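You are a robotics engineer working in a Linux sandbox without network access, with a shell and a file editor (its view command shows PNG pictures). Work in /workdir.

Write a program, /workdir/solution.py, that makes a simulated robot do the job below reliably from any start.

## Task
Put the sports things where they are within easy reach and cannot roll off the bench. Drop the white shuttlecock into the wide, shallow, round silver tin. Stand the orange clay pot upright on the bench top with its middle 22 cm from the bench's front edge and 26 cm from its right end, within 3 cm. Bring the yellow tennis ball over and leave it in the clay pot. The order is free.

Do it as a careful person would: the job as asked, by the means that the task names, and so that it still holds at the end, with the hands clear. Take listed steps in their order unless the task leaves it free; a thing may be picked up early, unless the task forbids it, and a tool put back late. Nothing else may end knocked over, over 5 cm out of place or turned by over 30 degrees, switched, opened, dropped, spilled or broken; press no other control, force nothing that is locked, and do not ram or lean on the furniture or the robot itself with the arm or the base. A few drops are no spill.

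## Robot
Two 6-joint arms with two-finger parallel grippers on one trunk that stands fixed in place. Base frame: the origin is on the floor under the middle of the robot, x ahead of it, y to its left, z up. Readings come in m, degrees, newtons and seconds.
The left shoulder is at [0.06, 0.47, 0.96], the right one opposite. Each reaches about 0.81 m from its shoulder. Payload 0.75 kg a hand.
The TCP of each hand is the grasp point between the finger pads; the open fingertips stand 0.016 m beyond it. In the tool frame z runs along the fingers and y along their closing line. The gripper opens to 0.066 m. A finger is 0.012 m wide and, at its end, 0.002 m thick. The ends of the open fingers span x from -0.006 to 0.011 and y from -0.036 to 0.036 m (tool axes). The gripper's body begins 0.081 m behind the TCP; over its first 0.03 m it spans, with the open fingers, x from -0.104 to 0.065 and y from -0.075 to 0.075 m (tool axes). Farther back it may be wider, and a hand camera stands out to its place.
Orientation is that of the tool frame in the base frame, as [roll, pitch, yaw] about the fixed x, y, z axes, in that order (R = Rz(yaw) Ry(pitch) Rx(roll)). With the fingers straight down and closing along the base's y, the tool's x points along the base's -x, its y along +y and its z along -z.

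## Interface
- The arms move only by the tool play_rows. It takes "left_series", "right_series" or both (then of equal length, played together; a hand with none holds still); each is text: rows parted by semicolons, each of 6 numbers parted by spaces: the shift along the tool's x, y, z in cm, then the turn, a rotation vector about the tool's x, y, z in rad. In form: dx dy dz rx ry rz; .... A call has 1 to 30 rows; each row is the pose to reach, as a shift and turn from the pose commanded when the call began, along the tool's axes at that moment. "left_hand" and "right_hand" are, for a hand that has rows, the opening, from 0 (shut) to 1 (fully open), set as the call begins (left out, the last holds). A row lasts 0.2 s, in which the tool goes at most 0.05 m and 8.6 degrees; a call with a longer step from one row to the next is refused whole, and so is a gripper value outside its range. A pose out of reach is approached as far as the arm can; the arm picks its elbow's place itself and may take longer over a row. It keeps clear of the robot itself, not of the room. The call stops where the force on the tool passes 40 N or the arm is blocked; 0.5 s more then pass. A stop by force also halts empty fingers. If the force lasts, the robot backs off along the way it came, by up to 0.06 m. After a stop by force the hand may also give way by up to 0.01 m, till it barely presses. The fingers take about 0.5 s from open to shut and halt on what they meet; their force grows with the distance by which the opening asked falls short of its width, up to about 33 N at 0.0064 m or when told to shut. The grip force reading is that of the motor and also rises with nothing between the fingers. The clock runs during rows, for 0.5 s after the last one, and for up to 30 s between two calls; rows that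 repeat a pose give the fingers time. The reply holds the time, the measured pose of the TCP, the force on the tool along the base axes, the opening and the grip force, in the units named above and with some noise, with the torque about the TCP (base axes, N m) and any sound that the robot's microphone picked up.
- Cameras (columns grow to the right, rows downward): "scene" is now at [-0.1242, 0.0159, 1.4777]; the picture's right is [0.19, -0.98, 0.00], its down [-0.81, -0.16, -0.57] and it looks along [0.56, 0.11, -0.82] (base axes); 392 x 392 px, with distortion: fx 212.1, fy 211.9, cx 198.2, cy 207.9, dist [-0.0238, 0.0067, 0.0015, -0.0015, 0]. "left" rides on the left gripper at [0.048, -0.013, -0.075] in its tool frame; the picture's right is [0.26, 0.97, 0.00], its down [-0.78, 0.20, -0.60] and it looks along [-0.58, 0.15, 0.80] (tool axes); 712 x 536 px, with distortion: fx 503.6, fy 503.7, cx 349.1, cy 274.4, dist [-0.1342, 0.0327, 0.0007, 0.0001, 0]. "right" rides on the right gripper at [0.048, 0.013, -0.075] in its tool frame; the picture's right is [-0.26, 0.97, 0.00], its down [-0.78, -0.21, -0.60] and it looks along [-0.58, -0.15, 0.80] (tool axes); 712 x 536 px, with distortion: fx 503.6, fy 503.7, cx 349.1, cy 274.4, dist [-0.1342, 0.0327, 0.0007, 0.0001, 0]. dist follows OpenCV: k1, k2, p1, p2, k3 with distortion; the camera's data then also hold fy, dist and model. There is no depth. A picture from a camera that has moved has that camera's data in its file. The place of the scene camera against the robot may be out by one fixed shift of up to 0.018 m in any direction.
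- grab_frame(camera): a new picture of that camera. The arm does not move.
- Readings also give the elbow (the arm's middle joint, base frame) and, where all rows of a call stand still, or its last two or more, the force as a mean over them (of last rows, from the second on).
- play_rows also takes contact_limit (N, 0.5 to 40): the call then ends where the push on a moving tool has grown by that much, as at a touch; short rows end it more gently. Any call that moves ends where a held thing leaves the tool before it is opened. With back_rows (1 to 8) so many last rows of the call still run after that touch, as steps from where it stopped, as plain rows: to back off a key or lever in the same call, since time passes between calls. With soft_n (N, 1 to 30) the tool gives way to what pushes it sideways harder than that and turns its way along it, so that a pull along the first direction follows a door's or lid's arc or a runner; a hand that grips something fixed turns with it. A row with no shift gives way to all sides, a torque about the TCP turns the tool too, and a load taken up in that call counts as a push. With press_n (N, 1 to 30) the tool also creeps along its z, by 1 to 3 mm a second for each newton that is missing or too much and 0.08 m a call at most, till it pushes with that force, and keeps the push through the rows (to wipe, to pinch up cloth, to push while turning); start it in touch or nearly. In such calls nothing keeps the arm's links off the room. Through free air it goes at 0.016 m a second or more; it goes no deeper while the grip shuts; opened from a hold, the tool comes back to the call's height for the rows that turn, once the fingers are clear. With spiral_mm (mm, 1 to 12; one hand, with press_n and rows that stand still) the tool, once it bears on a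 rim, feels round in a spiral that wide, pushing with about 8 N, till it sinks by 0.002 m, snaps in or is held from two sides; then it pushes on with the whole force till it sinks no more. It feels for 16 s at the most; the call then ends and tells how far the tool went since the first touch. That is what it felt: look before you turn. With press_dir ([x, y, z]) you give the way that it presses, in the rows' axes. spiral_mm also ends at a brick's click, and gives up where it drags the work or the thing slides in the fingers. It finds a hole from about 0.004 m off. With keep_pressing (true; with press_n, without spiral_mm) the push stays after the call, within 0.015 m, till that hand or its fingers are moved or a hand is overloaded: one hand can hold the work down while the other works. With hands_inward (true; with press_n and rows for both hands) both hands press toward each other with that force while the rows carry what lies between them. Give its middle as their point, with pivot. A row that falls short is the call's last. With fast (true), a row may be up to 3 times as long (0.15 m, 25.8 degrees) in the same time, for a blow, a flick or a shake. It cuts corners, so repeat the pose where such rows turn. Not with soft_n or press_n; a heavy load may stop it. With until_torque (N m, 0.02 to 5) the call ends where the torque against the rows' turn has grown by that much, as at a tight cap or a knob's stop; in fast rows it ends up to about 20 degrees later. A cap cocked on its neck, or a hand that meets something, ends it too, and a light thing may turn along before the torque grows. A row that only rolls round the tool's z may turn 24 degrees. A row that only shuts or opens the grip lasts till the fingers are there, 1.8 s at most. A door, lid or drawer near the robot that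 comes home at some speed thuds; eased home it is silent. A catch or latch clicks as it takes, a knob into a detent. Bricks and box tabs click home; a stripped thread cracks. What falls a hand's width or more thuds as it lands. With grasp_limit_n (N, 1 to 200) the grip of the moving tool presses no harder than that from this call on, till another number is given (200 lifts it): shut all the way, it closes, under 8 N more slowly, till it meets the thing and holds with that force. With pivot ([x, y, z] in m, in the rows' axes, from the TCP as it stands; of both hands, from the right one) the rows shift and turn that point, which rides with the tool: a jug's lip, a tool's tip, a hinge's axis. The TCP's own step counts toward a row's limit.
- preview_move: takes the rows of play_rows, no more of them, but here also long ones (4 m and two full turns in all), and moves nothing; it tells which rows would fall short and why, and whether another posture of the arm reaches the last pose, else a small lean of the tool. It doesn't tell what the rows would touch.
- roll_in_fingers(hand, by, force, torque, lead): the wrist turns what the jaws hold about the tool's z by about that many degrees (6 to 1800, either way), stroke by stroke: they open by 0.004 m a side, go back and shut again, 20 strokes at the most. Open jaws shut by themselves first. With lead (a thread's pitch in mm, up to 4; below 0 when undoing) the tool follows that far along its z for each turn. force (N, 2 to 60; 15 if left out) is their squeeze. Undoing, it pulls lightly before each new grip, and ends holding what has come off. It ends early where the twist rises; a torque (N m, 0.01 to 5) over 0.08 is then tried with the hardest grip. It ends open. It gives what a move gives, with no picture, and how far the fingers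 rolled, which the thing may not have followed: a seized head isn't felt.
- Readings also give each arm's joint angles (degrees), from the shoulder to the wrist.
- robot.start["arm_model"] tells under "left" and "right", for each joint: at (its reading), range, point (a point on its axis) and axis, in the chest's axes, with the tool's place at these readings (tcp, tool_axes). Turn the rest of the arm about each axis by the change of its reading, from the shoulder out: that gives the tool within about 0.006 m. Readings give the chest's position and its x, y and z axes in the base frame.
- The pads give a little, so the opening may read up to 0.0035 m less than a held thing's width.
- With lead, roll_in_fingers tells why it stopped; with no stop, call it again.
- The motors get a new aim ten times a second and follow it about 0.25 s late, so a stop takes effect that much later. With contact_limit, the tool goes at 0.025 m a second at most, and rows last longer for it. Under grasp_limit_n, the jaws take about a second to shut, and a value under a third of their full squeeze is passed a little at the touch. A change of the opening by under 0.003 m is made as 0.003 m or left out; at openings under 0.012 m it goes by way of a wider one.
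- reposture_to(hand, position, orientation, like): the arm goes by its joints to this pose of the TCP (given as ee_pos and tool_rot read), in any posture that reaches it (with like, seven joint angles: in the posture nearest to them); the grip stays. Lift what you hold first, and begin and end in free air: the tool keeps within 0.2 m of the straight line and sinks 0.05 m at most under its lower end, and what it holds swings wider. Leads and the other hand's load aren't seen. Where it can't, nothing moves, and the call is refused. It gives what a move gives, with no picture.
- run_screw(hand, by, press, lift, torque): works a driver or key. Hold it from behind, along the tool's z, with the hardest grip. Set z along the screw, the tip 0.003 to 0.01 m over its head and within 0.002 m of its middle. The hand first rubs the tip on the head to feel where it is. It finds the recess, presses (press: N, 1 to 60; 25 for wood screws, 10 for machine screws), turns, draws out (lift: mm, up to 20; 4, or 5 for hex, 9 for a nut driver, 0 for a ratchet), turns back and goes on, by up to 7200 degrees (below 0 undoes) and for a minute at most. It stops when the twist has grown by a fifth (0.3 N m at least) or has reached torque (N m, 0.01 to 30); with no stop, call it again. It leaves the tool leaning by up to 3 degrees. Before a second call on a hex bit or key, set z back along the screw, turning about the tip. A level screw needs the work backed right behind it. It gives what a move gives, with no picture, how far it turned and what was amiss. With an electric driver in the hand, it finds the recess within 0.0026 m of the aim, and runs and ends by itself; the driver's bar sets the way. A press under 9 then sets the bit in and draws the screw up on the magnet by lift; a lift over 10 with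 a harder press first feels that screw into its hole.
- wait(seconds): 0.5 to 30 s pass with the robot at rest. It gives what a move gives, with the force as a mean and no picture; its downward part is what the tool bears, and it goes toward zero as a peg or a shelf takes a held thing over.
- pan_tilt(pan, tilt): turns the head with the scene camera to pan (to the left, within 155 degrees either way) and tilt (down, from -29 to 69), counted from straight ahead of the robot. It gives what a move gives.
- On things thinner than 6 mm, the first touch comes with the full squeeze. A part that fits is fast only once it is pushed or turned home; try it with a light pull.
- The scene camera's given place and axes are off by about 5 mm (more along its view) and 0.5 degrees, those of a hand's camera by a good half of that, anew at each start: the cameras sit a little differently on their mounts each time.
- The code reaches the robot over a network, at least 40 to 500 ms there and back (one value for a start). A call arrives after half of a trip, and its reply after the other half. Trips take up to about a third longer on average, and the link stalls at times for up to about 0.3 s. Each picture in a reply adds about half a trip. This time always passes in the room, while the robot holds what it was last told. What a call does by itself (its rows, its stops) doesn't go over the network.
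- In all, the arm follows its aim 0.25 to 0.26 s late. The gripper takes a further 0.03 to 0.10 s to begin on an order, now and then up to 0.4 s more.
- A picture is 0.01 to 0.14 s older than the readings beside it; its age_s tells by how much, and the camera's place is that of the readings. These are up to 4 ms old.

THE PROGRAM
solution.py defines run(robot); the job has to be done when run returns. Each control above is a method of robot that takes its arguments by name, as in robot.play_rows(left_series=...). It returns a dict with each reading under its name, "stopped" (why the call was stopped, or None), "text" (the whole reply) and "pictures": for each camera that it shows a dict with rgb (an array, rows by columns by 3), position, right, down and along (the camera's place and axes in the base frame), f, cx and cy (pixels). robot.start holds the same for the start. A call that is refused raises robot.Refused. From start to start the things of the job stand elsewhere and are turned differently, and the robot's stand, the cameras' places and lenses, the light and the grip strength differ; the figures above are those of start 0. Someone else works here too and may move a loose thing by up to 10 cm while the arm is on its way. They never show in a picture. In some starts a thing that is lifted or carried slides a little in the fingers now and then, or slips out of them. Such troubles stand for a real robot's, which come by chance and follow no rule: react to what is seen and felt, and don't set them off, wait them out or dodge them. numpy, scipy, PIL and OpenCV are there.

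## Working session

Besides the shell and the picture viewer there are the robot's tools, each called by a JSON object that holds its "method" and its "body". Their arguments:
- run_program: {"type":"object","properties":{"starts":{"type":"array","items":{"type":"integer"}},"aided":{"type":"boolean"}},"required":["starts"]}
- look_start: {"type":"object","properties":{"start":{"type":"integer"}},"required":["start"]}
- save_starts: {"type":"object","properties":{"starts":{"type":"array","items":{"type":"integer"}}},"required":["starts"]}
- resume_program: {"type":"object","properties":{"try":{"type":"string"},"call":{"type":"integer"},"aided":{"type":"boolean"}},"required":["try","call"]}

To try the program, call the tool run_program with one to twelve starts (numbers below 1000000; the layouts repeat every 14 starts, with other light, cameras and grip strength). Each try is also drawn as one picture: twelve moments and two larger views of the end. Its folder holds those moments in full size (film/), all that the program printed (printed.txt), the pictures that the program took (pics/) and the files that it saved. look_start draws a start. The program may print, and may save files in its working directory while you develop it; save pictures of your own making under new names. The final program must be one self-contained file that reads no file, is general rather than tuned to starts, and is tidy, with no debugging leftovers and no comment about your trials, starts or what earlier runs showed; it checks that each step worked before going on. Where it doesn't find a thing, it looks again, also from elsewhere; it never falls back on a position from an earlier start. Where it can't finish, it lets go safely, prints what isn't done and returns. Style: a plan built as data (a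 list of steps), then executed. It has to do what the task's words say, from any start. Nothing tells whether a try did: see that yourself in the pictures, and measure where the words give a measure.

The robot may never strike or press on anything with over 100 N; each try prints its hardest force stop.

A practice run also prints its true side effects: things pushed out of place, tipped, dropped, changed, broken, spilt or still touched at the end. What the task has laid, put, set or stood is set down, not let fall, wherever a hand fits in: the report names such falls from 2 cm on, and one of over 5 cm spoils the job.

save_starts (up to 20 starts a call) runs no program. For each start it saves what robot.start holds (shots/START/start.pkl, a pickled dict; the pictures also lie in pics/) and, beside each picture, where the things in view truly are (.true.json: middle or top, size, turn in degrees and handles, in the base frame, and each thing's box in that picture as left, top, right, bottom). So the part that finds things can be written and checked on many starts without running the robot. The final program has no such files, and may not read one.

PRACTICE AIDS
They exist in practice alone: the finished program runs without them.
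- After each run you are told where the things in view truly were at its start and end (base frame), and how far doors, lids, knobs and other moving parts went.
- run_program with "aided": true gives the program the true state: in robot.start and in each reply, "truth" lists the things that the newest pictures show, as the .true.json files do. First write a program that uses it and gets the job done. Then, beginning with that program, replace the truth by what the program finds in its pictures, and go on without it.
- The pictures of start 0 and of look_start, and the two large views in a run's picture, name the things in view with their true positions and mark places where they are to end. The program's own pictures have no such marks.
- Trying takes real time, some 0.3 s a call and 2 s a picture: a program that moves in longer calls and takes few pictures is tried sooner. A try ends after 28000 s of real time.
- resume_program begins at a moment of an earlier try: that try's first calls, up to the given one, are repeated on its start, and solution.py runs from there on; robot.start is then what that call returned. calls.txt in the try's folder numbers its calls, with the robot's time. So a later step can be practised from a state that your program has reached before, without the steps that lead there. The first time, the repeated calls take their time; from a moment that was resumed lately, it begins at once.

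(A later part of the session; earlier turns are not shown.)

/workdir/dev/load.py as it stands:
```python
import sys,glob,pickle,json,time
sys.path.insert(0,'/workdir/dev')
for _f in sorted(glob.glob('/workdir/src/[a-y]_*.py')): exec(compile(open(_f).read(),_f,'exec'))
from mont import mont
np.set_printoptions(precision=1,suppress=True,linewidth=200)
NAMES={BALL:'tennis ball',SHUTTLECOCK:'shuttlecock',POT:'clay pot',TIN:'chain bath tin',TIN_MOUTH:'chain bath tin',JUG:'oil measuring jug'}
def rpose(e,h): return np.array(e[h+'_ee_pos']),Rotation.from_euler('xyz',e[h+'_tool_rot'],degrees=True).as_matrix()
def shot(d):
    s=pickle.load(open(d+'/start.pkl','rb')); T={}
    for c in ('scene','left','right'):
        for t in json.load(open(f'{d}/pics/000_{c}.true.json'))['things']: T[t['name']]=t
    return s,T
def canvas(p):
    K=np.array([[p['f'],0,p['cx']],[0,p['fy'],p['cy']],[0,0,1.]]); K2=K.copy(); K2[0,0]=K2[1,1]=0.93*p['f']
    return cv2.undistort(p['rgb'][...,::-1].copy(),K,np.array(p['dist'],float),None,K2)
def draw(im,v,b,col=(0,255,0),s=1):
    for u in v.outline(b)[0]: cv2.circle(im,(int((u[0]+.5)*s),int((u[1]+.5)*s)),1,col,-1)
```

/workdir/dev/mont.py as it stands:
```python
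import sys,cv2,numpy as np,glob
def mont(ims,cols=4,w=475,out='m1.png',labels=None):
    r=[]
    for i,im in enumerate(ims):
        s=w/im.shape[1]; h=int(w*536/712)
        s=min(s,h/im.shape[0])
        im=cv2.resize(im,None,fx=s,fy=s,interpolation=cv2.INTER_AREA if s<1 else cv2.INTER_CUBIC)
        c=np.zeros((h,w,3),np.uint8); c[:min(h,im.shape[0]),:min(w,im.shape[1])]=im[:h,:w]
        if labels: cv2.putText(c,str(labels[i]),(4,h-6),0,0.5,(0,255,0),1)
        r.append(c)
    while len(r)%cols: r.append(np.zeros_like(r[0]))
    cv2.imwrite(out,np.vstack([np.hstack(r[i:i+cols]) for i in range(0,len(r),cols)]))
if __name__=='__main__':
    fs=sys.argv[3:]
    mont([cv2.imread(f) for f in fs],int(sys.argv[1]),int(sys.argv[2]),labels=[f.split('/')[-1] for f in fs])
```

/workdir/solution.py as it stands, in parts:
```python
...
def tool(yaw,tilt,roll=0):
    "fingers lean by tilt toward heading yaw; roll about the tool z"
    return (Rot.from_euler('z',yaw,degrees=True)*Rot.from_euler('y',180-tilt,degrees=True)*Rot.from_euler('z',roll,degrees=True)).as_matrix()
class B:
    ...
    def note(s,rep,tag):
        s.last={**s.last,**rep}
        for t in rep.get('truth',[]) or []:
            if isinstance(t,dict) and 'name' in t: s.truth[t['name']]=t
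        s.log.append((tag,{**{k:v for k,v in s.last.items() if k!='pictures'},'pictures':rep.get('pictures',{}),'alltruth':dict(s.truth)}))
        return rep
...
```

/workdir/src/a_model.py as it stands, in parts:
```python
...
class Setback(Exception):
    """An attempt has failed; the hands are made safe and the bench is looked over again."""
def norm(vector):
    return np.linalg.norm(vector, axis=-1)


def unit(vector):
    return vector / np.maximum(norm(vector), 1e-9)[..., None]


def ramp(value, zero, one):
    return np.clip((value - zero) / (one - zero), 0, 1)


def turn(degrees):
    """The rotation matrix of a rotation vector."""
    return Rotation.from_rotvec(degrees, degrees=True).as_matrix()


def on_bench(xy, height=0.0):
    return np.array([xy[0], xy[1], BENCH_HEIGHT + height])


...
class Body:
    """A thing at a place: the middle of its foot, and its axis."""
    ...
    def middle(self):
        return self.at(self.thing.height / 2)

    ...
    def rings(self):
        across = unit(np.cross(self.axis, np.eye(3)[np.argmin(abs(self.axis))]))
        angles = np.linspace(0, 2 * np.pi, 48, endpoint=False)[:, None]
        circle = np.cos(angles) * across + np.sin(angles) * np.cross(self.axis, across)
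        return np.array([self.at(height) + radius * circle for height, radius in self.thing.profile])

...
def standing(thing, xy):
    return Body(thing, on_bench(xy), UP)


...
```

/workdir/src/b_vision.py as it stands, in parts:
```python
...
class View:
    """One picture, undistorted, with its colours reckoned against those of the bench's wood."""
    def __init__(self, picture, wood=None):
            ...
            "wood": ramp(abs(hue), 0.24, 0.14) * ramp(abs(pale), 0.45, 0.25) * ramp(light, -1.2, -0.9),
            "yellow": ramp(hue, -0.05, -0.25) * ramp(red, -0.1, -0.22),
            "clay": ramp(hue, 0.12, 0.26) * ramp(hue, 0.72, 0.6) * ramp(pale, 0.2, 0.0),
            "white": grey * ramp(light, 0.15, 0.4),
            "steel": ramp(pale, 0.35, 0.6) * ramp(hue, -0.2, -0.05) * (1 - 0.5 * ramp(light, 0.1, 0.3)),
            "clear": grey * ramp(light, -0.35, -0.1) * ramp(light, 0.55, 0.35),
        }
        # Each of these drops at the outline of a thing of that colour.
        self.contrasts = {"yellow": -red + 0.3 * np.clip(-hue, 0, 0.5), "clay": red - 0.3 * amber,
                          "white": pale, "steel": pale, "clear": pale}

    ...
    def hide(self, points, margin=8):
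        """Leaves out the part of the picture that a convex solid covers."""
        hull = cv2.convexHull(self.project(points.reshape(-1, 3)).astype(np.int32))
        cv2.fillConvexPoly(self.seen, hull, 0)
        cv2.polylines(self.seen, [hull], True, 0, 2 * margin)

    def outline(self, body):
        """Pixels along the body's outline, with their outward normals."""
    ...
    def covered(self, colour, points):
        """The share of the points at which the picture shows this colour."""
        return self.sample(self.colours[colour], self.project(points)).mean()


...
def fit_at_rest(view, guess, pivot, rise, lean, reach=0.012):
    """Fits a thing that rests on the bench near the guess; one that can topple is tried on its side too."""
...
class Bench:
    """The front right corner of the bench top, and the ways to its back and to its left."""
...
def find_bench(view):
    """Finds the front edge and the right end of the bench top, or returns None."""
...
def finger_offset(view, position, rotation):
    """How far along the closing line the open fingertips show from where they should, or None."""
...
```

View /workdir/m1.png

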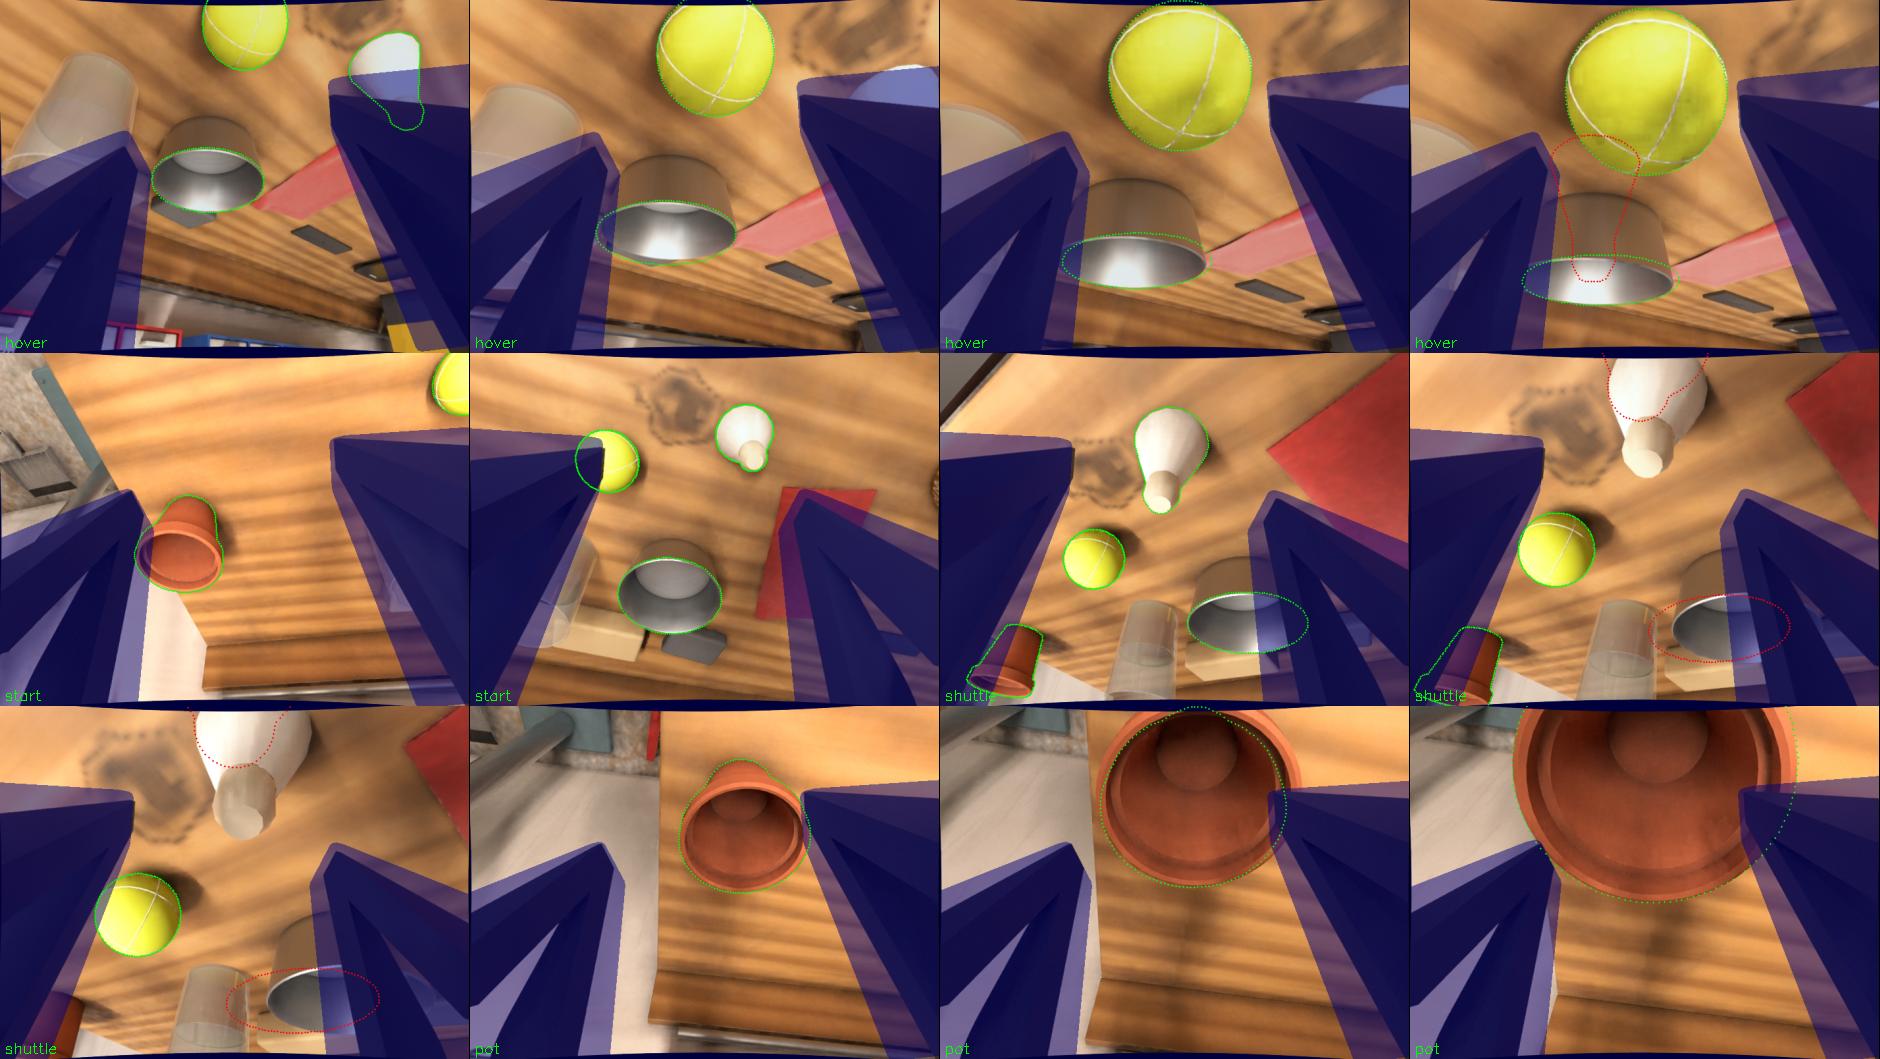

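```bash
cd /workdir; python3 - <<'EOF'
s=open('src/b_vision.py').read()
s=s.replace('''        self.contrasts = {"yellow": -red + 0.3 * np.clip(-hue, 0, 0.5), "clay": red - 0.3 * amber,
                          "white": pale, "steel": pale, "clear": pale}''','''        self.contrasts = {"yellow": -red + 0.3 * np.clip(-hue, 0, 0.5), "clay": np.minimum(red - 0.3 * amber, 0.27),
                          "white": np.minimum(pale, 0.55), "steel": np.minimum(pale, 0.7), "clear": pale}''')
open('src/b_vision.py','w').write(s)
EOF
cat > src/c_hand.py <<'EOF'

# -------------------------------------------------------------------------------------- moving

SHOULDERS = {"left": np.array([0.06, 0.47, 0.96]), "right": np.array([0.06, -0.47, 0.96])}
PARKED = {"left": np.array([0.22, 0.55, 1.15]), "right": np.array([0.22, -0.40, 1.15])}
UPPER_ARM, FOREARM, WRIST_TO_TCP = 0.306, 0.3, 0.2
CAMERA = np.array([0.048, 0.0, -0.075])
FULL_OPENING = 0.066
FREE, CARRYING, CREEPING = 0.035, 0.018, 0.006  # the longest step of a row


@dataclass
class Pose:
    position: np.ndarray
    rotation: np.ndarray

    @property
    def pointing(self):
        return self.rotation[:, 2]

    @property
    def forward(self):
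        return np.cross(self.rotation[:, 1], UP)

    def shifted(self, shift):
        return Pose(self.position + shift, self.rotation)

    def toward(self, other, share):
        twist = Rotation.from_matrix(other.rotation @ self.rotation.T).as_rotvec(degrees=True)
        return Pose(self.position + share * (other.position - self.position), turn(share * twist) @ self.rotation)

    def points(self, local):
        return self.position + local @ self.rotation.T

    def carry(self, held):
        """A body given in the tool's axes, in those of the base."""
        return held.moved(self.position, self.rotation)

    def take(self, body):
        """A body given in the base's axes, in those of the tool."""
        return body.moved(-self.position).moved(0, self.rotation.T)


def aimed(yaw, tilt):
    """The tool's rotation with a level closing line and the fingers leaning by tilt toward yaw."""
    return turn([0, 0, yaw]) @ turn([0, 180 - tilt, 0])


def finger(side, width, length=0.065):
    """Points on one wedge-shaped finger, in the tool's axes."""
    return np.array([[across * (0.007 + 0.33 * back), side * (width / 2 + 0.001 + outer * (0.002 + 0.33 * back)),
                      0.016 - back] for back in np.linspace(0, length, 4) for across in (-1, 1) for outer in (0, 1)])


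GRIPPER_BODY = np.array(
    [*product((-0.03, 0.03), np.linspace(-0.08, 0.08, 5), (-0.065, -0.1)),
     *product((0.065,), (-0.03, 0.0, 0.03), (-0.065, -0.11)),
     *product((-0.07, -0.11), (-0.03, 0.03), (-0.081, -0.15)),
     *product((-0.045, 0.045), (-0.045, 0.045), (-0.15, -0.2, -0.24))])


def hand_points(width):
    return np.vstack([finger(-1, width), finger(1, width), GRIPPER_BODY])


def clearance(points, obstacles):
    """The least distance of the points from the obstacles, each taken as an upright cylinder."""
    least = np.inf
    for body in obstacles:
        radius = body.thing.radius + (0 if body.upright else 0.02)
        gaps = np.c_[norm(points[:, :2] - body.middle[:2]) - radius, points[:, 2] - BENCH_HEIGHT - body.thing.height]
        least = min(least, (norm(np.maximum(gaps, 0)) + np.minimum(gaps.max(axis=1), 0)).min())
    return least


def crowding(room):
    """The cost of passing at that distance from something."""
    return np.inf if room < 0.002 else 6 * ramp(room, 0.035, 0.0) ** 2


class Hand:
    """One arm with its gripper and camera."""

    def __init__(self, robot, side, readings):
        self.robot, self.side, self.readings = robot, side, readings
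        self.held = None  # the body between the fingers, in the tool's axes
        self.lean = np.zeros(3)  # by how much upright things seem to lean to this hand's camera
        self.offsets = []  # where the fingertips have shown, against where they should
        self.wood = None

    @property
    def pose(self):
        rotation = Rotation.from_euler("xyz", self.readings[f"{self.side}_tool_rot"], degrees=True)
        return Pose(np.array(self.readings[f"{self.side}_ee_pos"], float), rotation.as_matrix())

    @property
    def width(self):
        return self.readings[f"{self.side}_gripper_width"]

    def heading(self, point):
        x, y = point[:2] - SHOULDERS[self.side][:2]
        return np.degrees(np.arctan2(y, x))

    def strain(self, pose):
        """The cost of a pose: none well within reach, infinite beyond it."""
        wrist = pose.position - WRIST_TO_TCP * pose.pointing - SHOULDERS[self.side]
        span = norm(wrist)
        if not 0.16 < span < UPPER_ARM + FOREARM - 0.008:
            return np.inf
        rise = np.arcsin(wrist[2] / span) - np.arccos((span ** 2 + FOREARM ** 2 - UPPER_ARM ** 2) / (2 * span * FOREARM))
        forearm = np.r_[np.cos(rise) * unit(wrist[:2]), np.sin(rise)]
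        if forearm @ pose.pointing < np.cos(np.radians(123)):
            return np.inf
        return 3 * ramp(span, 0.57, 0.6) ** 2

    def play(self, rows, **options):
        series = ";".join(" ".join(f"{value:.4f}" for value in row) for row in rows)
        try:
            reply = self.robot.play_rows(**{f"{self.side}_series": series}, **options)
        except self.robot.Refused as refusal:
            raise Setback(f"a move was refused: {refusal}") from refusal
        self.readings.update(reply)
        if self.held and not self.grips(self.held.thing):
            thing, self.held = self.held.thing, None
            raise Setback(f"the {thing.name} slipped out of the fingers")
        if reply["stopped"]:
            raise Setback(f"the {self.side} hand was stopped: {reply['stopped']}")

    def step(self, goal, pace):
        """One straight, eased move from where the hand is read to be."""
        here = self.pose
        shift = here.rotation.T @ (goal.position - here.position)
        twist = Rotation.from_matrix(here.rotation.T @ goal.rotation).as_rotvec()
        count = int(np.ceil(1.3 * max(norm(shift) / pace, norm(twist) / min(0.12, 5 * pace), 0.1)))
        if count > 29:
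            self.step(here.toward(goal, 0.5), pace)
            return self.step(goal, pace)
        times = np.arange(1, count + 1) / count
        shares = np.r_[times - 0.3 * np.sin(2 * np.pi * times) / (2 * np.pi), 1]
        self.play(shares[:, None] * np.r_[100 * shift, twist])

    def move(self, goal, pace, within=0.004, tries=4):
        """Moves to the pose, and makes up for what the soft joints fall short."""
        for _ in range(tries):
            self.step(goal, pace)
            if norm(self.pose.position - goal.position) < within:
                return
        if norm(self.pose.position - goal.position) > max(0.02, 2 * within):
            raise Setback(f"the {self.side} hand did not get where it was sent")

    def set_fingers(self, width, squeeze=200):
        self.play(np.zeros((6, 6)), grasp_limit_n=squeeze, **{f"{self.side}_hand": min(width / FULL_OPENING, 1.0)})

    def grips(self, thing):
        return thing.held_widths[0] < self.width < thing.held_widths[1]

    def cost(self, poses, obstacles, width, held=None):
        """How awkward it is to pass through these poses."""
        strain = max(self.strain(pose) for pose in poses)
        if strain == np.inf:
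            return strain
        local = hand_points(width)
        if held:
            local = np.vstack([local, held.rings()[:, ::4].reshape(-1, 3)])
        points = np.vstack([pose.points(local) for pose in poses])
        return strain + crowding(clearance(points, obstacles))

    def travel(self, goal, obstacles, within=0.005):
        """Goes to the pose by the shortest way that keeps clear: straight, round or over what is there."""
        here = self.pose
        aside = unit(np.cross(goal.position - here.position, UP))
        top = max(here.position[2], goal.position[2])
        routes = [[]]
        routes += [[here.toward(goal, share).shifted(swing * aside)]
                   for share in (0.2, 0.5, 0.8) for swing in (-0.14, -0.09, -0.045, 0.045, 0.09, 0.14)]
        routes += [[end.shifted((top + lift - end.position[2]) * UP - back * end.forward) for end in (here, goal)]
                   for lift in (0.0, 0.04, 0.08, 0.13) for back in (0.0, 0.05)]

        def price(route):
            corners = [here, *route, goal]
            poses = [a.toward(b, share) for a, b in zip(corners, corners[1:]) for share in np.arange(1, 9) / 8]
            steps = np.diff([corner.position for corner in corners], axis=0)
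            length = norm(steps * [1, 1, 3 if self.held else 1]).sum()
            return 10 * length + min(self.cost(poses, obstacles, self.width, self.held), 100 - 50 * route_top(route))

        def route_top(route):
            return max([top, *(corner.position[2] for corner in route)]) - top

        for corner in [*min(routes, key=price), goal]:
            if self.held:
                while (left := norm(corner.position - self.pose.position)) > 0.09:
                    self.step(self.pose.toward(corner, 0.06 / left), CARRYING)
            self.move(corner, CARRYING if self.held else FREE, within if corner is goal else 0.012)

    def look(self):
        """A picture from the hand's camera, set right by the fingertips and by the lean seen last."""
        view = View(self.robot.grab_frame(camera=self.side)["pictures"][self.side], self.wood)
        self.wood, pose = view.wood, self.pose
        if not self.held and self.width > FULL_OPENING - 0.001:
            offset = finger_offset(view, pose.position, pose.rotation)
            self.offsets += [] if offset is None else [offset]
        if self.offsets:
            view.eye -= np.median(self.offsets) * pose.rotation[:, 1]
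        for side in (-1, 1):
            view.hide(pose.points(finger(side, self.width, 0.055)), margin=10)
        view.eye = pose.position + turn(-self.lean) @ (view.eye - pose.position)
        view.axes = view.axes @ turn(self.lean)
        return view

    def track(self, view, guess, reach=0.008):
        """Fits a resting thing near the guess in this hand's view; returns its body, or None."""
        match = fit_at_rest(view, guess, self.pose.position, 0.006, 2.5, reach)
        if not match.good:
            return None
        self.lean += match.lean
        return match.body

    def find(self, view, guess):
        """Like track, for a thing that may have been moved."""
        found, score = search(view, guess.thing, guess.middle, 0.16)
        if score > 0.3:
            first = guess.moved(found.middle - guess.middle * [1, 1, 0] - found.middle[2] * UP)
            if body := self.track(view, first, 0.014):
                return body
        return self.track(view, guess, 0.02)

    def check_hold(self, view):
        """Sees how the held thing now sits in the fingers, and leaves it out of the view."""
        pose = self.pose
        body = pose.carry(self.held)
        match = fit(view, body, pose.position, 0.006, 8, reach=0.012, slide=0.006)
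        if match.support > 0.55 and match.in_view > 0.1:
            body = match.body.moved(0, turn(match.lean), pose.position)
            self.held = pose.take(body)
        view.hide(body.rings())

EOF
cat > src/d_job.py <<'EOF'

# ------------------------------------------------------------------------------------- the job

@dataclass(frozen=True)
class Step:
    """Put a thing into a vessel, or stand it at a mark: so far from the bench's front edge and right end."""

    thing: Thing
    into: Thing = None
    mark: tuple = None

    def __str__(self):
        return f"{self.thing.name} " + (f"into the {self.into.name}" if self.into else "onto its mark")


PLAN = [
    Step(SHUTTLECOCK, into=TIN),
    Step(POT, mark=(0.22, 0.26)),
    Step(BALL, into=POT),
]
MARK_TOLERANCE = 0.013
ATTEMPTS = 6  # for each step
HEAD_POSES = [(0, 48), (-18, 54), (22, 42)]
TILTS = range(0, 51, 5)
SWINGS = range(-75, 76, 15)
CARRY_GAP = 0.028  # between a carried thing and what it passes over


def grip_pose(body, rotation, wall):
    """The pose that takes the ball round its middle, the pot by one wall, the shuttlecock by its cork."""
    if body.thing is BALL:
        point = body.middle
    elif body.thing is POT:
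        point = body.at(0.088) + wall * 0.0495 * rotation[:, 1]
    else:
        point = body.at(0.07 if body.upright else 0.05)
    return Pose(point - 0.008 * rotation[:, 2], rotation)


def viewing_pose(body, rotation):
    """A pose over all loose things from which the camera sees the body just beyond the fingertips."""
    pose = Pose(body.middle, rotation)
    sight = rotation @ [-np.sin(np.radians(25)), 0, np.cos(np.radians(25))]
    height = BENCH_HEIGHT + max(0.145, body.thing.height + 0.09) - body.middle[2]
    eye = rotation @ CAMERA
    return pose.shifted(sight * (height + eye[2]) / sight[2] - eye)


def resting_pose(held, rotation, target):
    """The pose that leaves the held thing on the bench at a point, or as deep in a vessel as the hand fits."""
    body = held.moved(0, rotation)
    if not isinstance(target, Body):
        return Pose(target - [*body.at(0.01)[:2], body.bottom], rotation)
    position = target.at(target.thing.floor + 0.004) - [*body.middle[:2], body.bottom]
    if target.thing is POT:
        position[2] = max(position[2], target.at(POT.height - 0.006)[2])
    return Pose(position, rotation)


def hovering_pose(held, rest, target):
    """The pose over the resting one in which the held thing clears the bench or the vessel's rim."""
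    level = target.at(target.thing.height)[2] if isinstance(target, Body) else target[2]
    return rest.shifted((level + CARRY_GAP - rest.carry(held).bottom) * UP)


def place_of(target):
    return target.foot if isinstance(target, Body) else target


class Job:
    def __init__(self, robot):
        self.robot = robot
        self.readings = dict(robot.start)
        self.hands = [Hand(robot, side, self.readings) for side in SHOULDERS]
        self.bench = None
        self.sighted = {}  # the things as the head camera shows them
        self.bodies = {}  # the same as the hands find them, or should
        self.within = {}  # the vessel that a thing is in
        self.bias = np.zeros(3)  # from the head camera's places to those of the hands

    # -- looking the bench over

    def obstacles(self, *leaving_out):
        return [body for thing, body in self.bodies.items() if thing not in leaving_out]

    def park(self):
        for hand in self.hands:
            if norm(hand.pose.position - PARKED[hand.side]) > 0.03:
                hand.travel(Pose(PARKED[hand.side], aimed(0, 0)), self.obstacles(), within=0.02)

    def sight(self, view, thing):
        """The thing as the head camera's view shows it, or None."""
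        shape = TIN_MOUTH if thing is TIN else thing
        guess, score = search(view, shape, self.bench.point(0.28, 0.5), 0.6, self.bench.holds)
        match = fit_at_rest(view, guess, guess.foot, 0, 0)
        return Body(thing, match.body.foot, match.body.axis) if score > 0.3 and match.support > 0.65 else None

    def survey(self):
        """Parks the hands and finds the bench and the things, from further head poses if some are missing."""
        self.park()
        self.sighted, self.within = {}, {}
        for pan, tilt in HEAD_POSES:
            if norm(np.subtract(self.readings["head pan, tilt"], (pan, tilt))) > 1:
                self.readings.update(self.robot.pan_tilt(pan=pan, tilt=tilt))
            view = View(self.robot.grab_frame(camera="scene")["pictures"]["scene"])
            self.bench = self.bench or find_bench(view)
            if not self.bench:
                continue
            for thing in (TIN, POT, JUG, SHUTTLECOCK, BALL):
                if thing not in self.sighted and (body := self.sight(view, thing)):
                    self.sighted[thing] = body
            for step in PLAN:
                if step.into in self.sighted and self.shows_inside(view, step.thing, self.sighted[step.into]):
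                    self.within[step.thing] = step.into
                    self.sighted.pop(step.thing, None)
            if all(thing in self.sighted or thing in self.within for thing in (TIN, POT, SHUTTLECOCK, BALL)):
                break
        self.bodies = {thing: body.moved(self.bias) for thing, body in self.sighted.items()}

    @staticmethod
    def shows_inside(view, thing, vessel):
        grid = np.mgrid[-1:1:0.08, -1:1:0.08].reshape(2, -1).T
        mouth = grid[norm(grid) < 0.85] * vessel.thing.radius
        share = view.covered(thing.colour, vessel.at(vessel.thing.height) + np.c_[mouth, np.zeros(len(mouth))])
        return share > 0.1

    def holds(self, step):
        if step.into:
            return self.within.get(step.thing) is step.into
        body = self.sighted.get(step.thing)
        return bool(body) and body.upright and norm(body.foot[:2] - self.bench.point(*step.mark)) < MARK_TOLERANCE

    # -- choosing how to do it

    def choose_rest(self, hand, held, target):
        """The cost and the pose of the best way to leave the held thing at the target."""
        vessel = target.thing if isinstance(target, Body) else None
        obstacles = self.obstacles(held.thing, vessel)
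        best = (np.inf, None)
        for tilt, swing in product(TILTS, SWINGS):
            rotation = aimed(hand.heading(place_of(target)) + swing, tilt)
            axis = rotation @ held.axis
            if held.thing is BALL:
                cost = tilt / (5 if vessel else 15)
            else:
                slant = np.degrees(np.arccos(np.clip(axis[2], -1, 1)))
                cost = min(slant, abs(slant - 105)) / (5 if vessel else 2)
            cost += abs(swing) / 45
            if cost < best[0]:
                rest = resting_pose(held, rotation, target)
                cost += hand.cost([rest, hovering_pose(held, rest, target)], obstacles, FULL_OPENING)
                best = min(best, (cost, rest), key=lambda option: option[0])
        return best

    def choose_grip(self, body, target=None, hands=None):
        """The hand, rotation and wall with which to take the body and bring it to the target, or None."""
        obstacles = self.obstacles(body.thing)
        best = (np.inf, None)
        for hand, tilt, wall in product(hands or self.hands, TILTS, (-1, 1) if body.thing is POT else (0,)):
            yaws = hand.heading(body.middle) + np.array(SWINGS)
            if not body.upright:
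                yaws = np.degrees(np.arctan2(body.axis[1], body.axis[0])) + np.array([0, 180])
            options = []
            for yaw in yaws:
                grip = grip_pose(body, aimed(yaw, tilt), wall)
                poses = [viewing_pose(body, grip.rotation), grip.shifted(-0.045 * grip.pointing), grip,
                         grip.shifted(0.04 * UP)]
                swing = abs((yaw - hand.heading(body.middle) + 180) % 360 - 180)
                options.append((tilt / 15 + swing / 45 + hand.cost(poses, obstacles, FULL_OPENING), grip))
            cost, grip = min(options, key=lambda option: option[0])
            if cost < best[0] and target is not None:
                cost += self.choose_rest(hand, grip.take(body), target)[0]
            if cost < best[0]:
                best = (cost, (hand, grip.rotation, wall))
        return best[1]

    def free_spot(self, thing, near):
        """A place on the bench near the point that is clear of the other things and of the marks."""
        taken = self.obstacles(thing)
        taken += [standing(step.thing, self.bench.point(*step.mark) + self.bias[:2])
                  for step in PLAN if step.mark and step.thing is not thing]
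        spots = [on_bench(self.bench.point(back, left) + self.bias[:2])
                 for back in np.arange(0.09, 0.36, 0.02) for left in np.arange(0.1, 0.8, 0.02)]
        return min(spots, key=lambda spot: 20 * norm(spot - near)
                   + min(crowding(clearance(spot[None], taken) - thing.radius - 0.02), 100))

    # -- doing it

    def inspect(self, hand, thing, view):
        """Finds the thing in the hand's view and returns by how much it is away from where it was thought."""
        guess = self.bodies[thing]
        body = hand.find(view, Body(TIN_MOUTH if thing is TIN else thing, guess.foot, guess.axis))
        if not body:
            raise Setback(f"the {thing.name} does not show where it was")
        self.bodies[thing] = Body(thing, body.foot, body.axis)
        return norm((body.middle - guess.middle)[:2])

    def approach(self, thing, target):
        """Brings a hand to where it sees the thing well, following it if it has been moved."""
        hands = self.hands
        for _ in range(4):
            choice = self.choose_grip(self.bodies[thing], target, hands)
            if not choice:
                raise Setback(f"no hand can take the {thing.name} where it is")
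            hand, rotation, wall = choice
            hands, upright = [hand], self.bodies[thing].upright
            hand.travel(viewing_pose(self.bodies[thing], rotation), self.obstacles(), within=0.012)
            moved = self.inspect(hand, thing, hand.look())
            if moved < 0.025 and self.bodies[thing].upright == upright:
                return choice
        raise Setback(f"the {thing.name} does not stay in one place")

    def pick_up(self, thing, target):
        """Takes the thing with a hand that can bring it to the target, and returns that hand."""
        hand, rotation, wall = self.approach(thing, target)
        for back, within in [(0.045, 0.004), (0.022, 0.002), (0.018, 0.0015)][:3 if thing is BALL else 1]:
            grip = grip_pose(self.bodies[thing], rotation, wall)
            hand.move(grip.shifted(-back * grip.pointing), CARRYING if back > 0.03 else CREEPING, within)
            body = hand.track(hand.look(), self.bodies[thing])
            if not body or norm(body.middle - self.bodies[thing].middle) > 0.02:
                raise Setback(f"the {thing.name} is not where the hand came to take it")
            self.bodies[thing] = body
        if thing in self.sighted and norm((offset := body.middle - self.sighted[thing].middle)[:2]) < 0.035:
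            self.bias = offset * [1, 1, 0]
        hand.move(grip_pose(body, rotation, wall), CREEPING, 0.0025, tries=3)
        hand.set_fingers(0, thing.squeeze)
        if not hand.grips(thing):
            raise Setback(f"the fingers missed the {thing.name}")
        hand.held = hand.pose.take(self.bodies.pop(thing))
        hand.move(hand.pose.shifted(CARRY_GAP * UP), CREEPING, 0.006)
        hand.check_hold(hand.look())
        return hand

    def hover(self, hand, target, shift=np.zeros(3)):
        """Carries the held thing to over the target (or by a shift beside it, in the tool's level axes)."""
        rest = self.choose_rest(hand, hand.held, target)[1]
        if not rest:
            raise Setback(f"the {hand.held.thing.name} cannot be brought to its place")
        goal = hovering_pose(hand.held, rest, target)
        hand.travel(goal.shifted(shift @ [goal.forward, goal.rotation[:, 1], UP]), self.obstacles())
        view = hand.look()
        hand.check_hold(view)
        return rest.rotation, view

    def put_down(self, hand, target):
        """Leaves the held thing at a point of the bench or in a vessel, and draws the hand back."""
        thing = hand.held.thing
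        if isinstance(target, Body):
            beside = np.array([-0.045, 0, 0] if target.thing is TIN else [-0.015, 0.065, 0])
            for _ in range(3):
                rotation, view = self.hover(hand, self.bodies[target.thing], beside)
                if self.inspect(hand, target.thing, view) < 0.02:
                    break
            target = self.bodies[target.thing]
            hand.move(hovering_pose(hand.held, resting_pose(hand.held, rotation, target), target), CARRYING, 0.003)
        else:
            rotation, _ = self.hover(hand, target)
        rest = resting_pose(hand.held, rotation, target)
        hand.move(rest.shifted(0.014 * UP), CREEPING, 0.003)
        hand.check_hold(hand.look())
        hand.move(resting_pose(hand.held, rotation, target), CREEPING, 0.003, tries=2)
        self.let_go(hand)

    def let_go(self, hand):
        held, hand.held = hand.held, None
        hand.set_fingers(FULL_OPENING if held is None or held.thing is BALL else hand.width + 0.024)
        pose = hand.pose
        hand.move(pose.shifted(-0.04 * unit(pose.pointing - UP)), CREEPING, 0.01)
        hand.move(pose.shifted(-0.1 * unit(pose.pointing - 0.3 * UP)), CARRYING, 0.02)
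        hand.set_fingers(FULL_OPENING)

    def target_of(self, step):
        if step.into:
            return self.bodies[step.into]
        return on_bench(self.bench.point(*step.mark) + self.bias[:2])

    def attempt(self, step):
        for thing in filter(None, (step.thing, step.into)):
            if thing not in self.bodies:
                raise Setback(f"the {thing.name} is nowhere to be seen")
        hand = self.pick_up(step.thing, self.target_of(step))
        self.put_down(hand, self.target_of(step))

    def make_safe(self):
        """Sets down what a hand still holds, and draws the hands up from the bench."""
        for hand in self.hands:
            try:
                if hand.held:
                    self.put_down(hand, self.free_spot(hand.held.thing, hand.pose.carry(hand.held).foot))
            except Setback as setback:
                print(f"While setting down: {setback}")
            if hand.held or hand.width < FULL_OPENING - 0.002 or hand.pose.position[2] < BENCH_HEIGHT + 0.14:
                self.let_go(hand)

    def execute(self, plan):
        """Does the steps that do not hold, until all do; returns those that were given up."""
        attempts = dict.fromkeys(plan, 0)
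        while True:
            self.survey()
            undone = [step for step in plan if not self.holds(step)]
            step = next((step for step in undone if attempts[step] < ATTEMPTS), None)
            if not step:
                return undone
            attempts[step] += 1
            try:
                self.attempt(step)
            except Setback as setback:
                print(f"{step}: {setback}")
                self.make_safe()


def run(robot):
    undone = Job(robot).execute(PLAN)
    print("Not done: " + "; ".join(map(str, undone)) if undone else "All done.")
EOF
cat > src/z_debug.py <<'EOF'


# ---- development wrapper
import pickle as _pk, time as _tm, traceback as _tb
np.set_printoptions(precision=1, suppress=True, linewidth=200)
_NAMES={'tennis ball':'tennis ball','shuttlecock':'shuttlecock','clay pot':'clay pot','tin':'chain bath tin',"tin's mouth":'chain bath tin','jug':'oil measuring jug'}
class _Spy:
    def __init__(s,r):
        s.r=r; s.start=r.start; s.Refused=r.Refused; s.last=dict(r.start); s.truth={}; s.log=[]; s.n=0; s.lines=[]; s.note(r.start); s.fits=[]
    def note(s,rep):
        s.last.update(rep)
        for t in rep.get('truth') or []:
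            if 'centre' in t and t['name'] in _NAMES.values():
                old=s.truth.get(t['name'])
                if old and (norm(np.subtract(old['centre'],t['centre']))>0.0025 or abs(old.get('tilt',0)-t.get('tilt',0))>2): s.say('      TRUTH',t['name'],t['centre'],'tilt',t.get('tilt'))
                s.truth[t['name']]=t
    def say(s,*a): s.lines.append(' '.join(map(str,a)))
    def __getattr__(s,name):
        def f(**k):
            rep=getattr(s.r,name)(**k); s.n+=name!='grab_frame'
            if name=='play_rows':
                h='left' if 'left_series' in k else 'right'; rows=k[h+'_series'].split(';')
                s.say('  #%d t%.0f %s n%d d'%(s.n,rep['t'],h[0],len(rows)),np.array(rows[-1].split(),float)[:3]*10,'p',np.array(rep[h+'_ee_pos'])*1000,'F',rep[h+'_ft_force'],'w',rep[h+'_gripper_width'],rep[h+'_gripper_force'],rep['stopped'] or '',*[f'{a}={b}' for a,b in rep.items() if 'sound' in a or 'heard' in a])
                if rep['stopped']: s.say(rep['text'][:400])
            s.note(rep)
            if name=='grab_frame':
                s.log.append(({a:b for a,b in s.last.items() if a not in('pictures','truth','text')},k['camera'],rep['pictures'][k['camera']],dict(s.truth)))
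                s.say('  PIC',len(s.log)-1,k['camera'])
            return rep
        return f
_run,_fit,_search=run,fit,search
def run(robot):
    global fit,search,print
    spy=_Spy(robot); t0=_tm.time()
    def fit(view,body,pivot,*a,**k):
        m=_fit(view,body,pivot,*a,**k); t=spy.truth.get(_NAMES[body.thing.name]); sh=m.body.moved(0,turn(m.lean),pivot)
        spy.fits.append((len(spy.log)-1,body.thing.name,view.outline(sh)[0],m.good))
        if m.body.upright or m.good:
            mid=sh.middle if 'slide' in k else m.body.middle
            spy.say('    fit',body.thing.name,'held' if 'slide' in k else '','' if m.body.upright else 'LYING','sup %.2f view %.2f'%(m.support,m.in_view),'at',mid*1000,'chg',(mid-body.middle)*1000,'lean',m.lean[:2],*(['err',(mid-t['centre'])*1000] if t else []))
        return m
    def search(view,thing,*a,**k):
        b,sc=_search(view,thing,*a,**k); spy.say('    search',thing.name,b.foot[:2]*1000,'%.2f'%sc); return b,sc
    import builtins
    def print(*a): spy.say('PRINT',*a); builtins.print(*a)
    for cls,names in ((Job,'survey attempt approach pick_up put_down let_go make_safe shows_inside'),):
        for n in names.split():
            def wrap(f,n=n):
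                def g(*a,**k):
                    if n!='shows_inside': spy.say('>',n,*[x for x in a[1:] if isinstance(x,Step)])
                    r=f(*a[(n=='shows_inside'):],**k)
                    if n=='shows_inside': spy.say('    inside',a[2].name,r)
                    return r
                return g
            setattr(cls,n,wrap(getattr(cls,n)))
    try: _run(spy)
    finally:
        open('trace.txt','w').write('\n'.join(spy.lines)+'\n')
        _pk.dump((spy.log,spy.fits),open('log.pkl','wb'))
EOF
cat > build.sh <<'EOF'
#!/bin/bash
cd /workdir
if [ "$1" = final ]; then cat src/[a-y]_*.py > solution.py; else cat src/[a-z]_*.py > solution.py; fi
python3 -m py_compile solution.py && rm -rf __pycache__
EOF
chmod +x build.sh; ./build.sh
cat > dev/t5.py <<'EOF'
exec(open('/workdir/dev/load.py').read())
class R: pass
for i in range(14):
    s,T=shot(f'shots/{i}'); r=R(); r.start=s; j=Job(r)
    j.bench=Bench(np.array([0.19,T['parts bench top']['top'][1]-0.7]),np.eye(2))
    j.bodies={th:standing(th,T[NAMES[th]]['centre']) for th in (BALL,SHUTTLECOCK,POT,TIN,JUG)}
    line=f'{i:2d}'; t0=time.time()
    for st in PLAN:
        b=j.bodies[st.thing]; tg=j.target_of(st); c=j.choose_grip(b,tg)
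        if c:
            h,Rm,w=c; g=grip_pose(b,Rm,w); cost,rest=j.choose_rest(h,g.take(b),tg)
            f=lambda p:'t%2.0f s%3.0f'%(np.degrees(np.arccos(-p.pointing[2])),np.degrees(np.arctan2(p.forward[1],p.forward[0]))-h.heading(p.position))
            line+=f' | {h.side[0]} {f(g)} w{w:2d} -> {f(rest)} c{cost:.1f}'
        else: line+=' | NONE'
        if st.into: j.bodies.pop(st.thing)
        else: j.bodies[st.thing]=standing(st.thing,tg)
    print(line,'%.1fs'%(time.time()-t0))
EOF
python3 dev/t5.py
```

```text
 0 | l t 0 s  0 w 0 -> t 0 s -0 c0.0 | r t25 s  5 w-1 -> t25 s  5 c0.0 | l t 0 s  0 w 0 -> t25 s -0 c5.7 0.8s
 1 | l t15 s  0 w 0 -> t15 s  0 c0.0 | r t20 s  5 w-1 -> t20 s  6 c0.0 | r t 5 s-60 w 0 -> t 0 s  0 c0.3 0.9s
 2 | l t25 s  0 w 0 -> t25 s  0 c0.0 | r t 5 s  5 w-1 -> t 5 s  6 c0.0 | r t15 s -0 w 0 -> t 0 s  0 c0.0 1.0s
 3 | l t25 s  0 w 0 -> t25 s -0 c0.0 | r t 0 s  6 w-1 -> t 0 s  6 c0.0 | r t 5 s  0 w 0 -> t 0 s  0 c0.0 1.0s
 4 | l t 0 s  0 w 0 -> t 0 s -0 c0.2 | r t15 s  5 w-1 -> t15 s  5 c0.0 | l t 0 s -0 w 0 -> t25 s -0 c5.7 0.9s
 5 | l t20 s -0 w 0 -> t20 s  0 c0.0 | r t15 s  5 w-1 -> t15 s  6 c0.0 | r t 5 s -0 w 0 -> t 0 s  0 c0.0 0.9s
 6 | l t15 s -0 w 0 -> t15 s  0 c0.1 | r t 0 s  6 w-1 -> t 0 s  5 c0.0 | r t40 s-60 w 0 -> t 0 s  0 c0.3 0.7s
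 7 | l t15 s  0 w 0 -> t15 s -0 c0.1 | r t 0 s-10 w-1 -> t 0 s  6 c0.0 | r t 0 s 15 w 0 -> t 0 s  0 c0.0 0.9s
 8 | l t15 s  0 w 0 -> t15 s  0 c0.1 | r t 0 s  6 w-1 -> t 0 s  5 c0.0 | r t45 s  0 w 0 -> t 0 s  0 c0.3 0.8s
 9 | l t20 s  0 w 0 -> t20 s -0 c0.0 | r t25 s  5 w-1 -> t25 s  6 c0.0 | r t30 s  0 w 0 -> t 0 s  0 c0.3 0.8s
10 | l t15 s  0 w 0 -> t15 s  0 c0.0 | r t30 s  5 w-1 -> t30 s  5 c0.0 | r t35 s-30 w 0 -> t10 s  0 c2.3 0.9s
11 | l t20 s 15 w 0 -> t20 s  0 c0.0 | r t20 s  5 w-1 -> t20 s  6 c0.0 | r t25 s-60 w 0 -> t 0 s  0 c0.0 0.9s
12 | l t15 s -0 w 0 -> t15 s -0 c0.0 | r t10 s  5 w-1 -> t10 s  5 c0.0 | r t20 s -0 w 0 -> t10 s  0 c2.3 1.0s
13 | l t 0 s  0 w 0 -> t 0 s  0 c0.2 | r t25 s  5 w-1 -> t25 s  6 c0.0 | r t30 s-15 w 0 -> t 0 s  0 c0.3 0.8s
```

```bash
cd /workdir; sed -i 's|cost = tilt / (5 if vessel else 15)|cost = tilt / (2.5 if vessel else 15)|' src/d_job.py; ./build.sh
```

```text
(no output)
```

{"method": "run_program", "body": {"starts": [3], "aided": true}}

```text
start 3: the program ran to its end; ended at 257 s after 147 calls; force stops 0; side effects: none; picture: runs/007_start3/film.png
truly, at the start (base frame, m): shuttlecock middle [0.317, 0.15, 0.902], turned 18.0 degrees; chain bath tin middle [0.537, 0.112, 0.89], turned -119.0 degrees; clay pot middle [0.491, -0.316, 0.907], turned -93.0 degrees; parts bench top top [0.43, 0.3, 0.86], turned -90.0 degrees; tennis ball middle [0.374, 0.007, 0.893], turned 20.0 degrees; oil measuring jug middle [0.54, -0.042, 0.925], turned -90.0 degrees; shop rag middle [0.47, 0.301, 0.861], its own corners [[0.339, 0.335, 0.861], [0.34, 0.333, 0.863], [0.575, 0.38, 0.863], [0.575, 0.382, 0.861]], 52% lying open; angles drawer middle [0.416, -0.07, 0.723], slid to 0.0 (shut 0.0,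 open 0.408); wax tin middle [0.29, 0.44, 0.873], turned -90.0 degrees
truly, at the end (base frame, m): shuttlecock middle [0.539, 0.113, 0.906], turned 41.0 degrees; chain bath tin middle [0.537, 0.112, 0.89], turned -119.0 degrees; clay pot middle [0.403, -0.143, 0.907], turned -55.0 degrees; parts bench top top [0.43, 0.3, 0.86], turned -90.0 degrees; tennis ball middle [0.403, -0.142, 0.898], turned 0.0 degrees; empty soda can middle [0.31, 0.65, 0.921], turned -90.0 degrees; wax pad middle [0.288, 0.575, 0.874]; wax tin middle [0.29, 0.44, 0.873], turned -90.0 degrees; empty soda can middle [0.31, 0.75, 0.921], turned -90.0 degrees
truly, parts that move: angles drawer slides from 0 (shut) to 408 (open) mm: 0 at the start, 0 to 0 on the way, 0 at the end; M12 x 16 drawer slides from 0 (shut) to 115 (open) mm: 0 at the start, 0 to 0 on the way, 0 at the end; M12 x 20 drawer slides from 0 (shut) to 115 (open) mm: 0 at the start, 0 to 0 on the way, 0 at the end; M10 x 16 drawer slides from 0 (shut) to 115 (open) mm: 0 at the start, 0 to 0 on the way, 0 at the end; 32 mm bearing drawer slides from 0 (shut) to 115 (open) mm: 0 at the start, 0 to 0 on the way, 0 at the end; M16 washer drawer slides from 0 (shut) to 115 (open) mm: 0 at the start, 0 to 0 on the way, 0 at the end; M10 x 20 drawer slides from 0 (shut) to 115 (open) mm: 0 at the start, 0 to 0 on the way, 0 at the end; M8 x 16 drawer slides from 0 (shut) to 115 (open) mm: 0 at the start, 0 to 0 on the way, 0 at the end
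shuttlecock into the tin: the shuttlecock is not where the hand came to take it
shuttlecock into the tin: the tin does not show where it was
All done.
```

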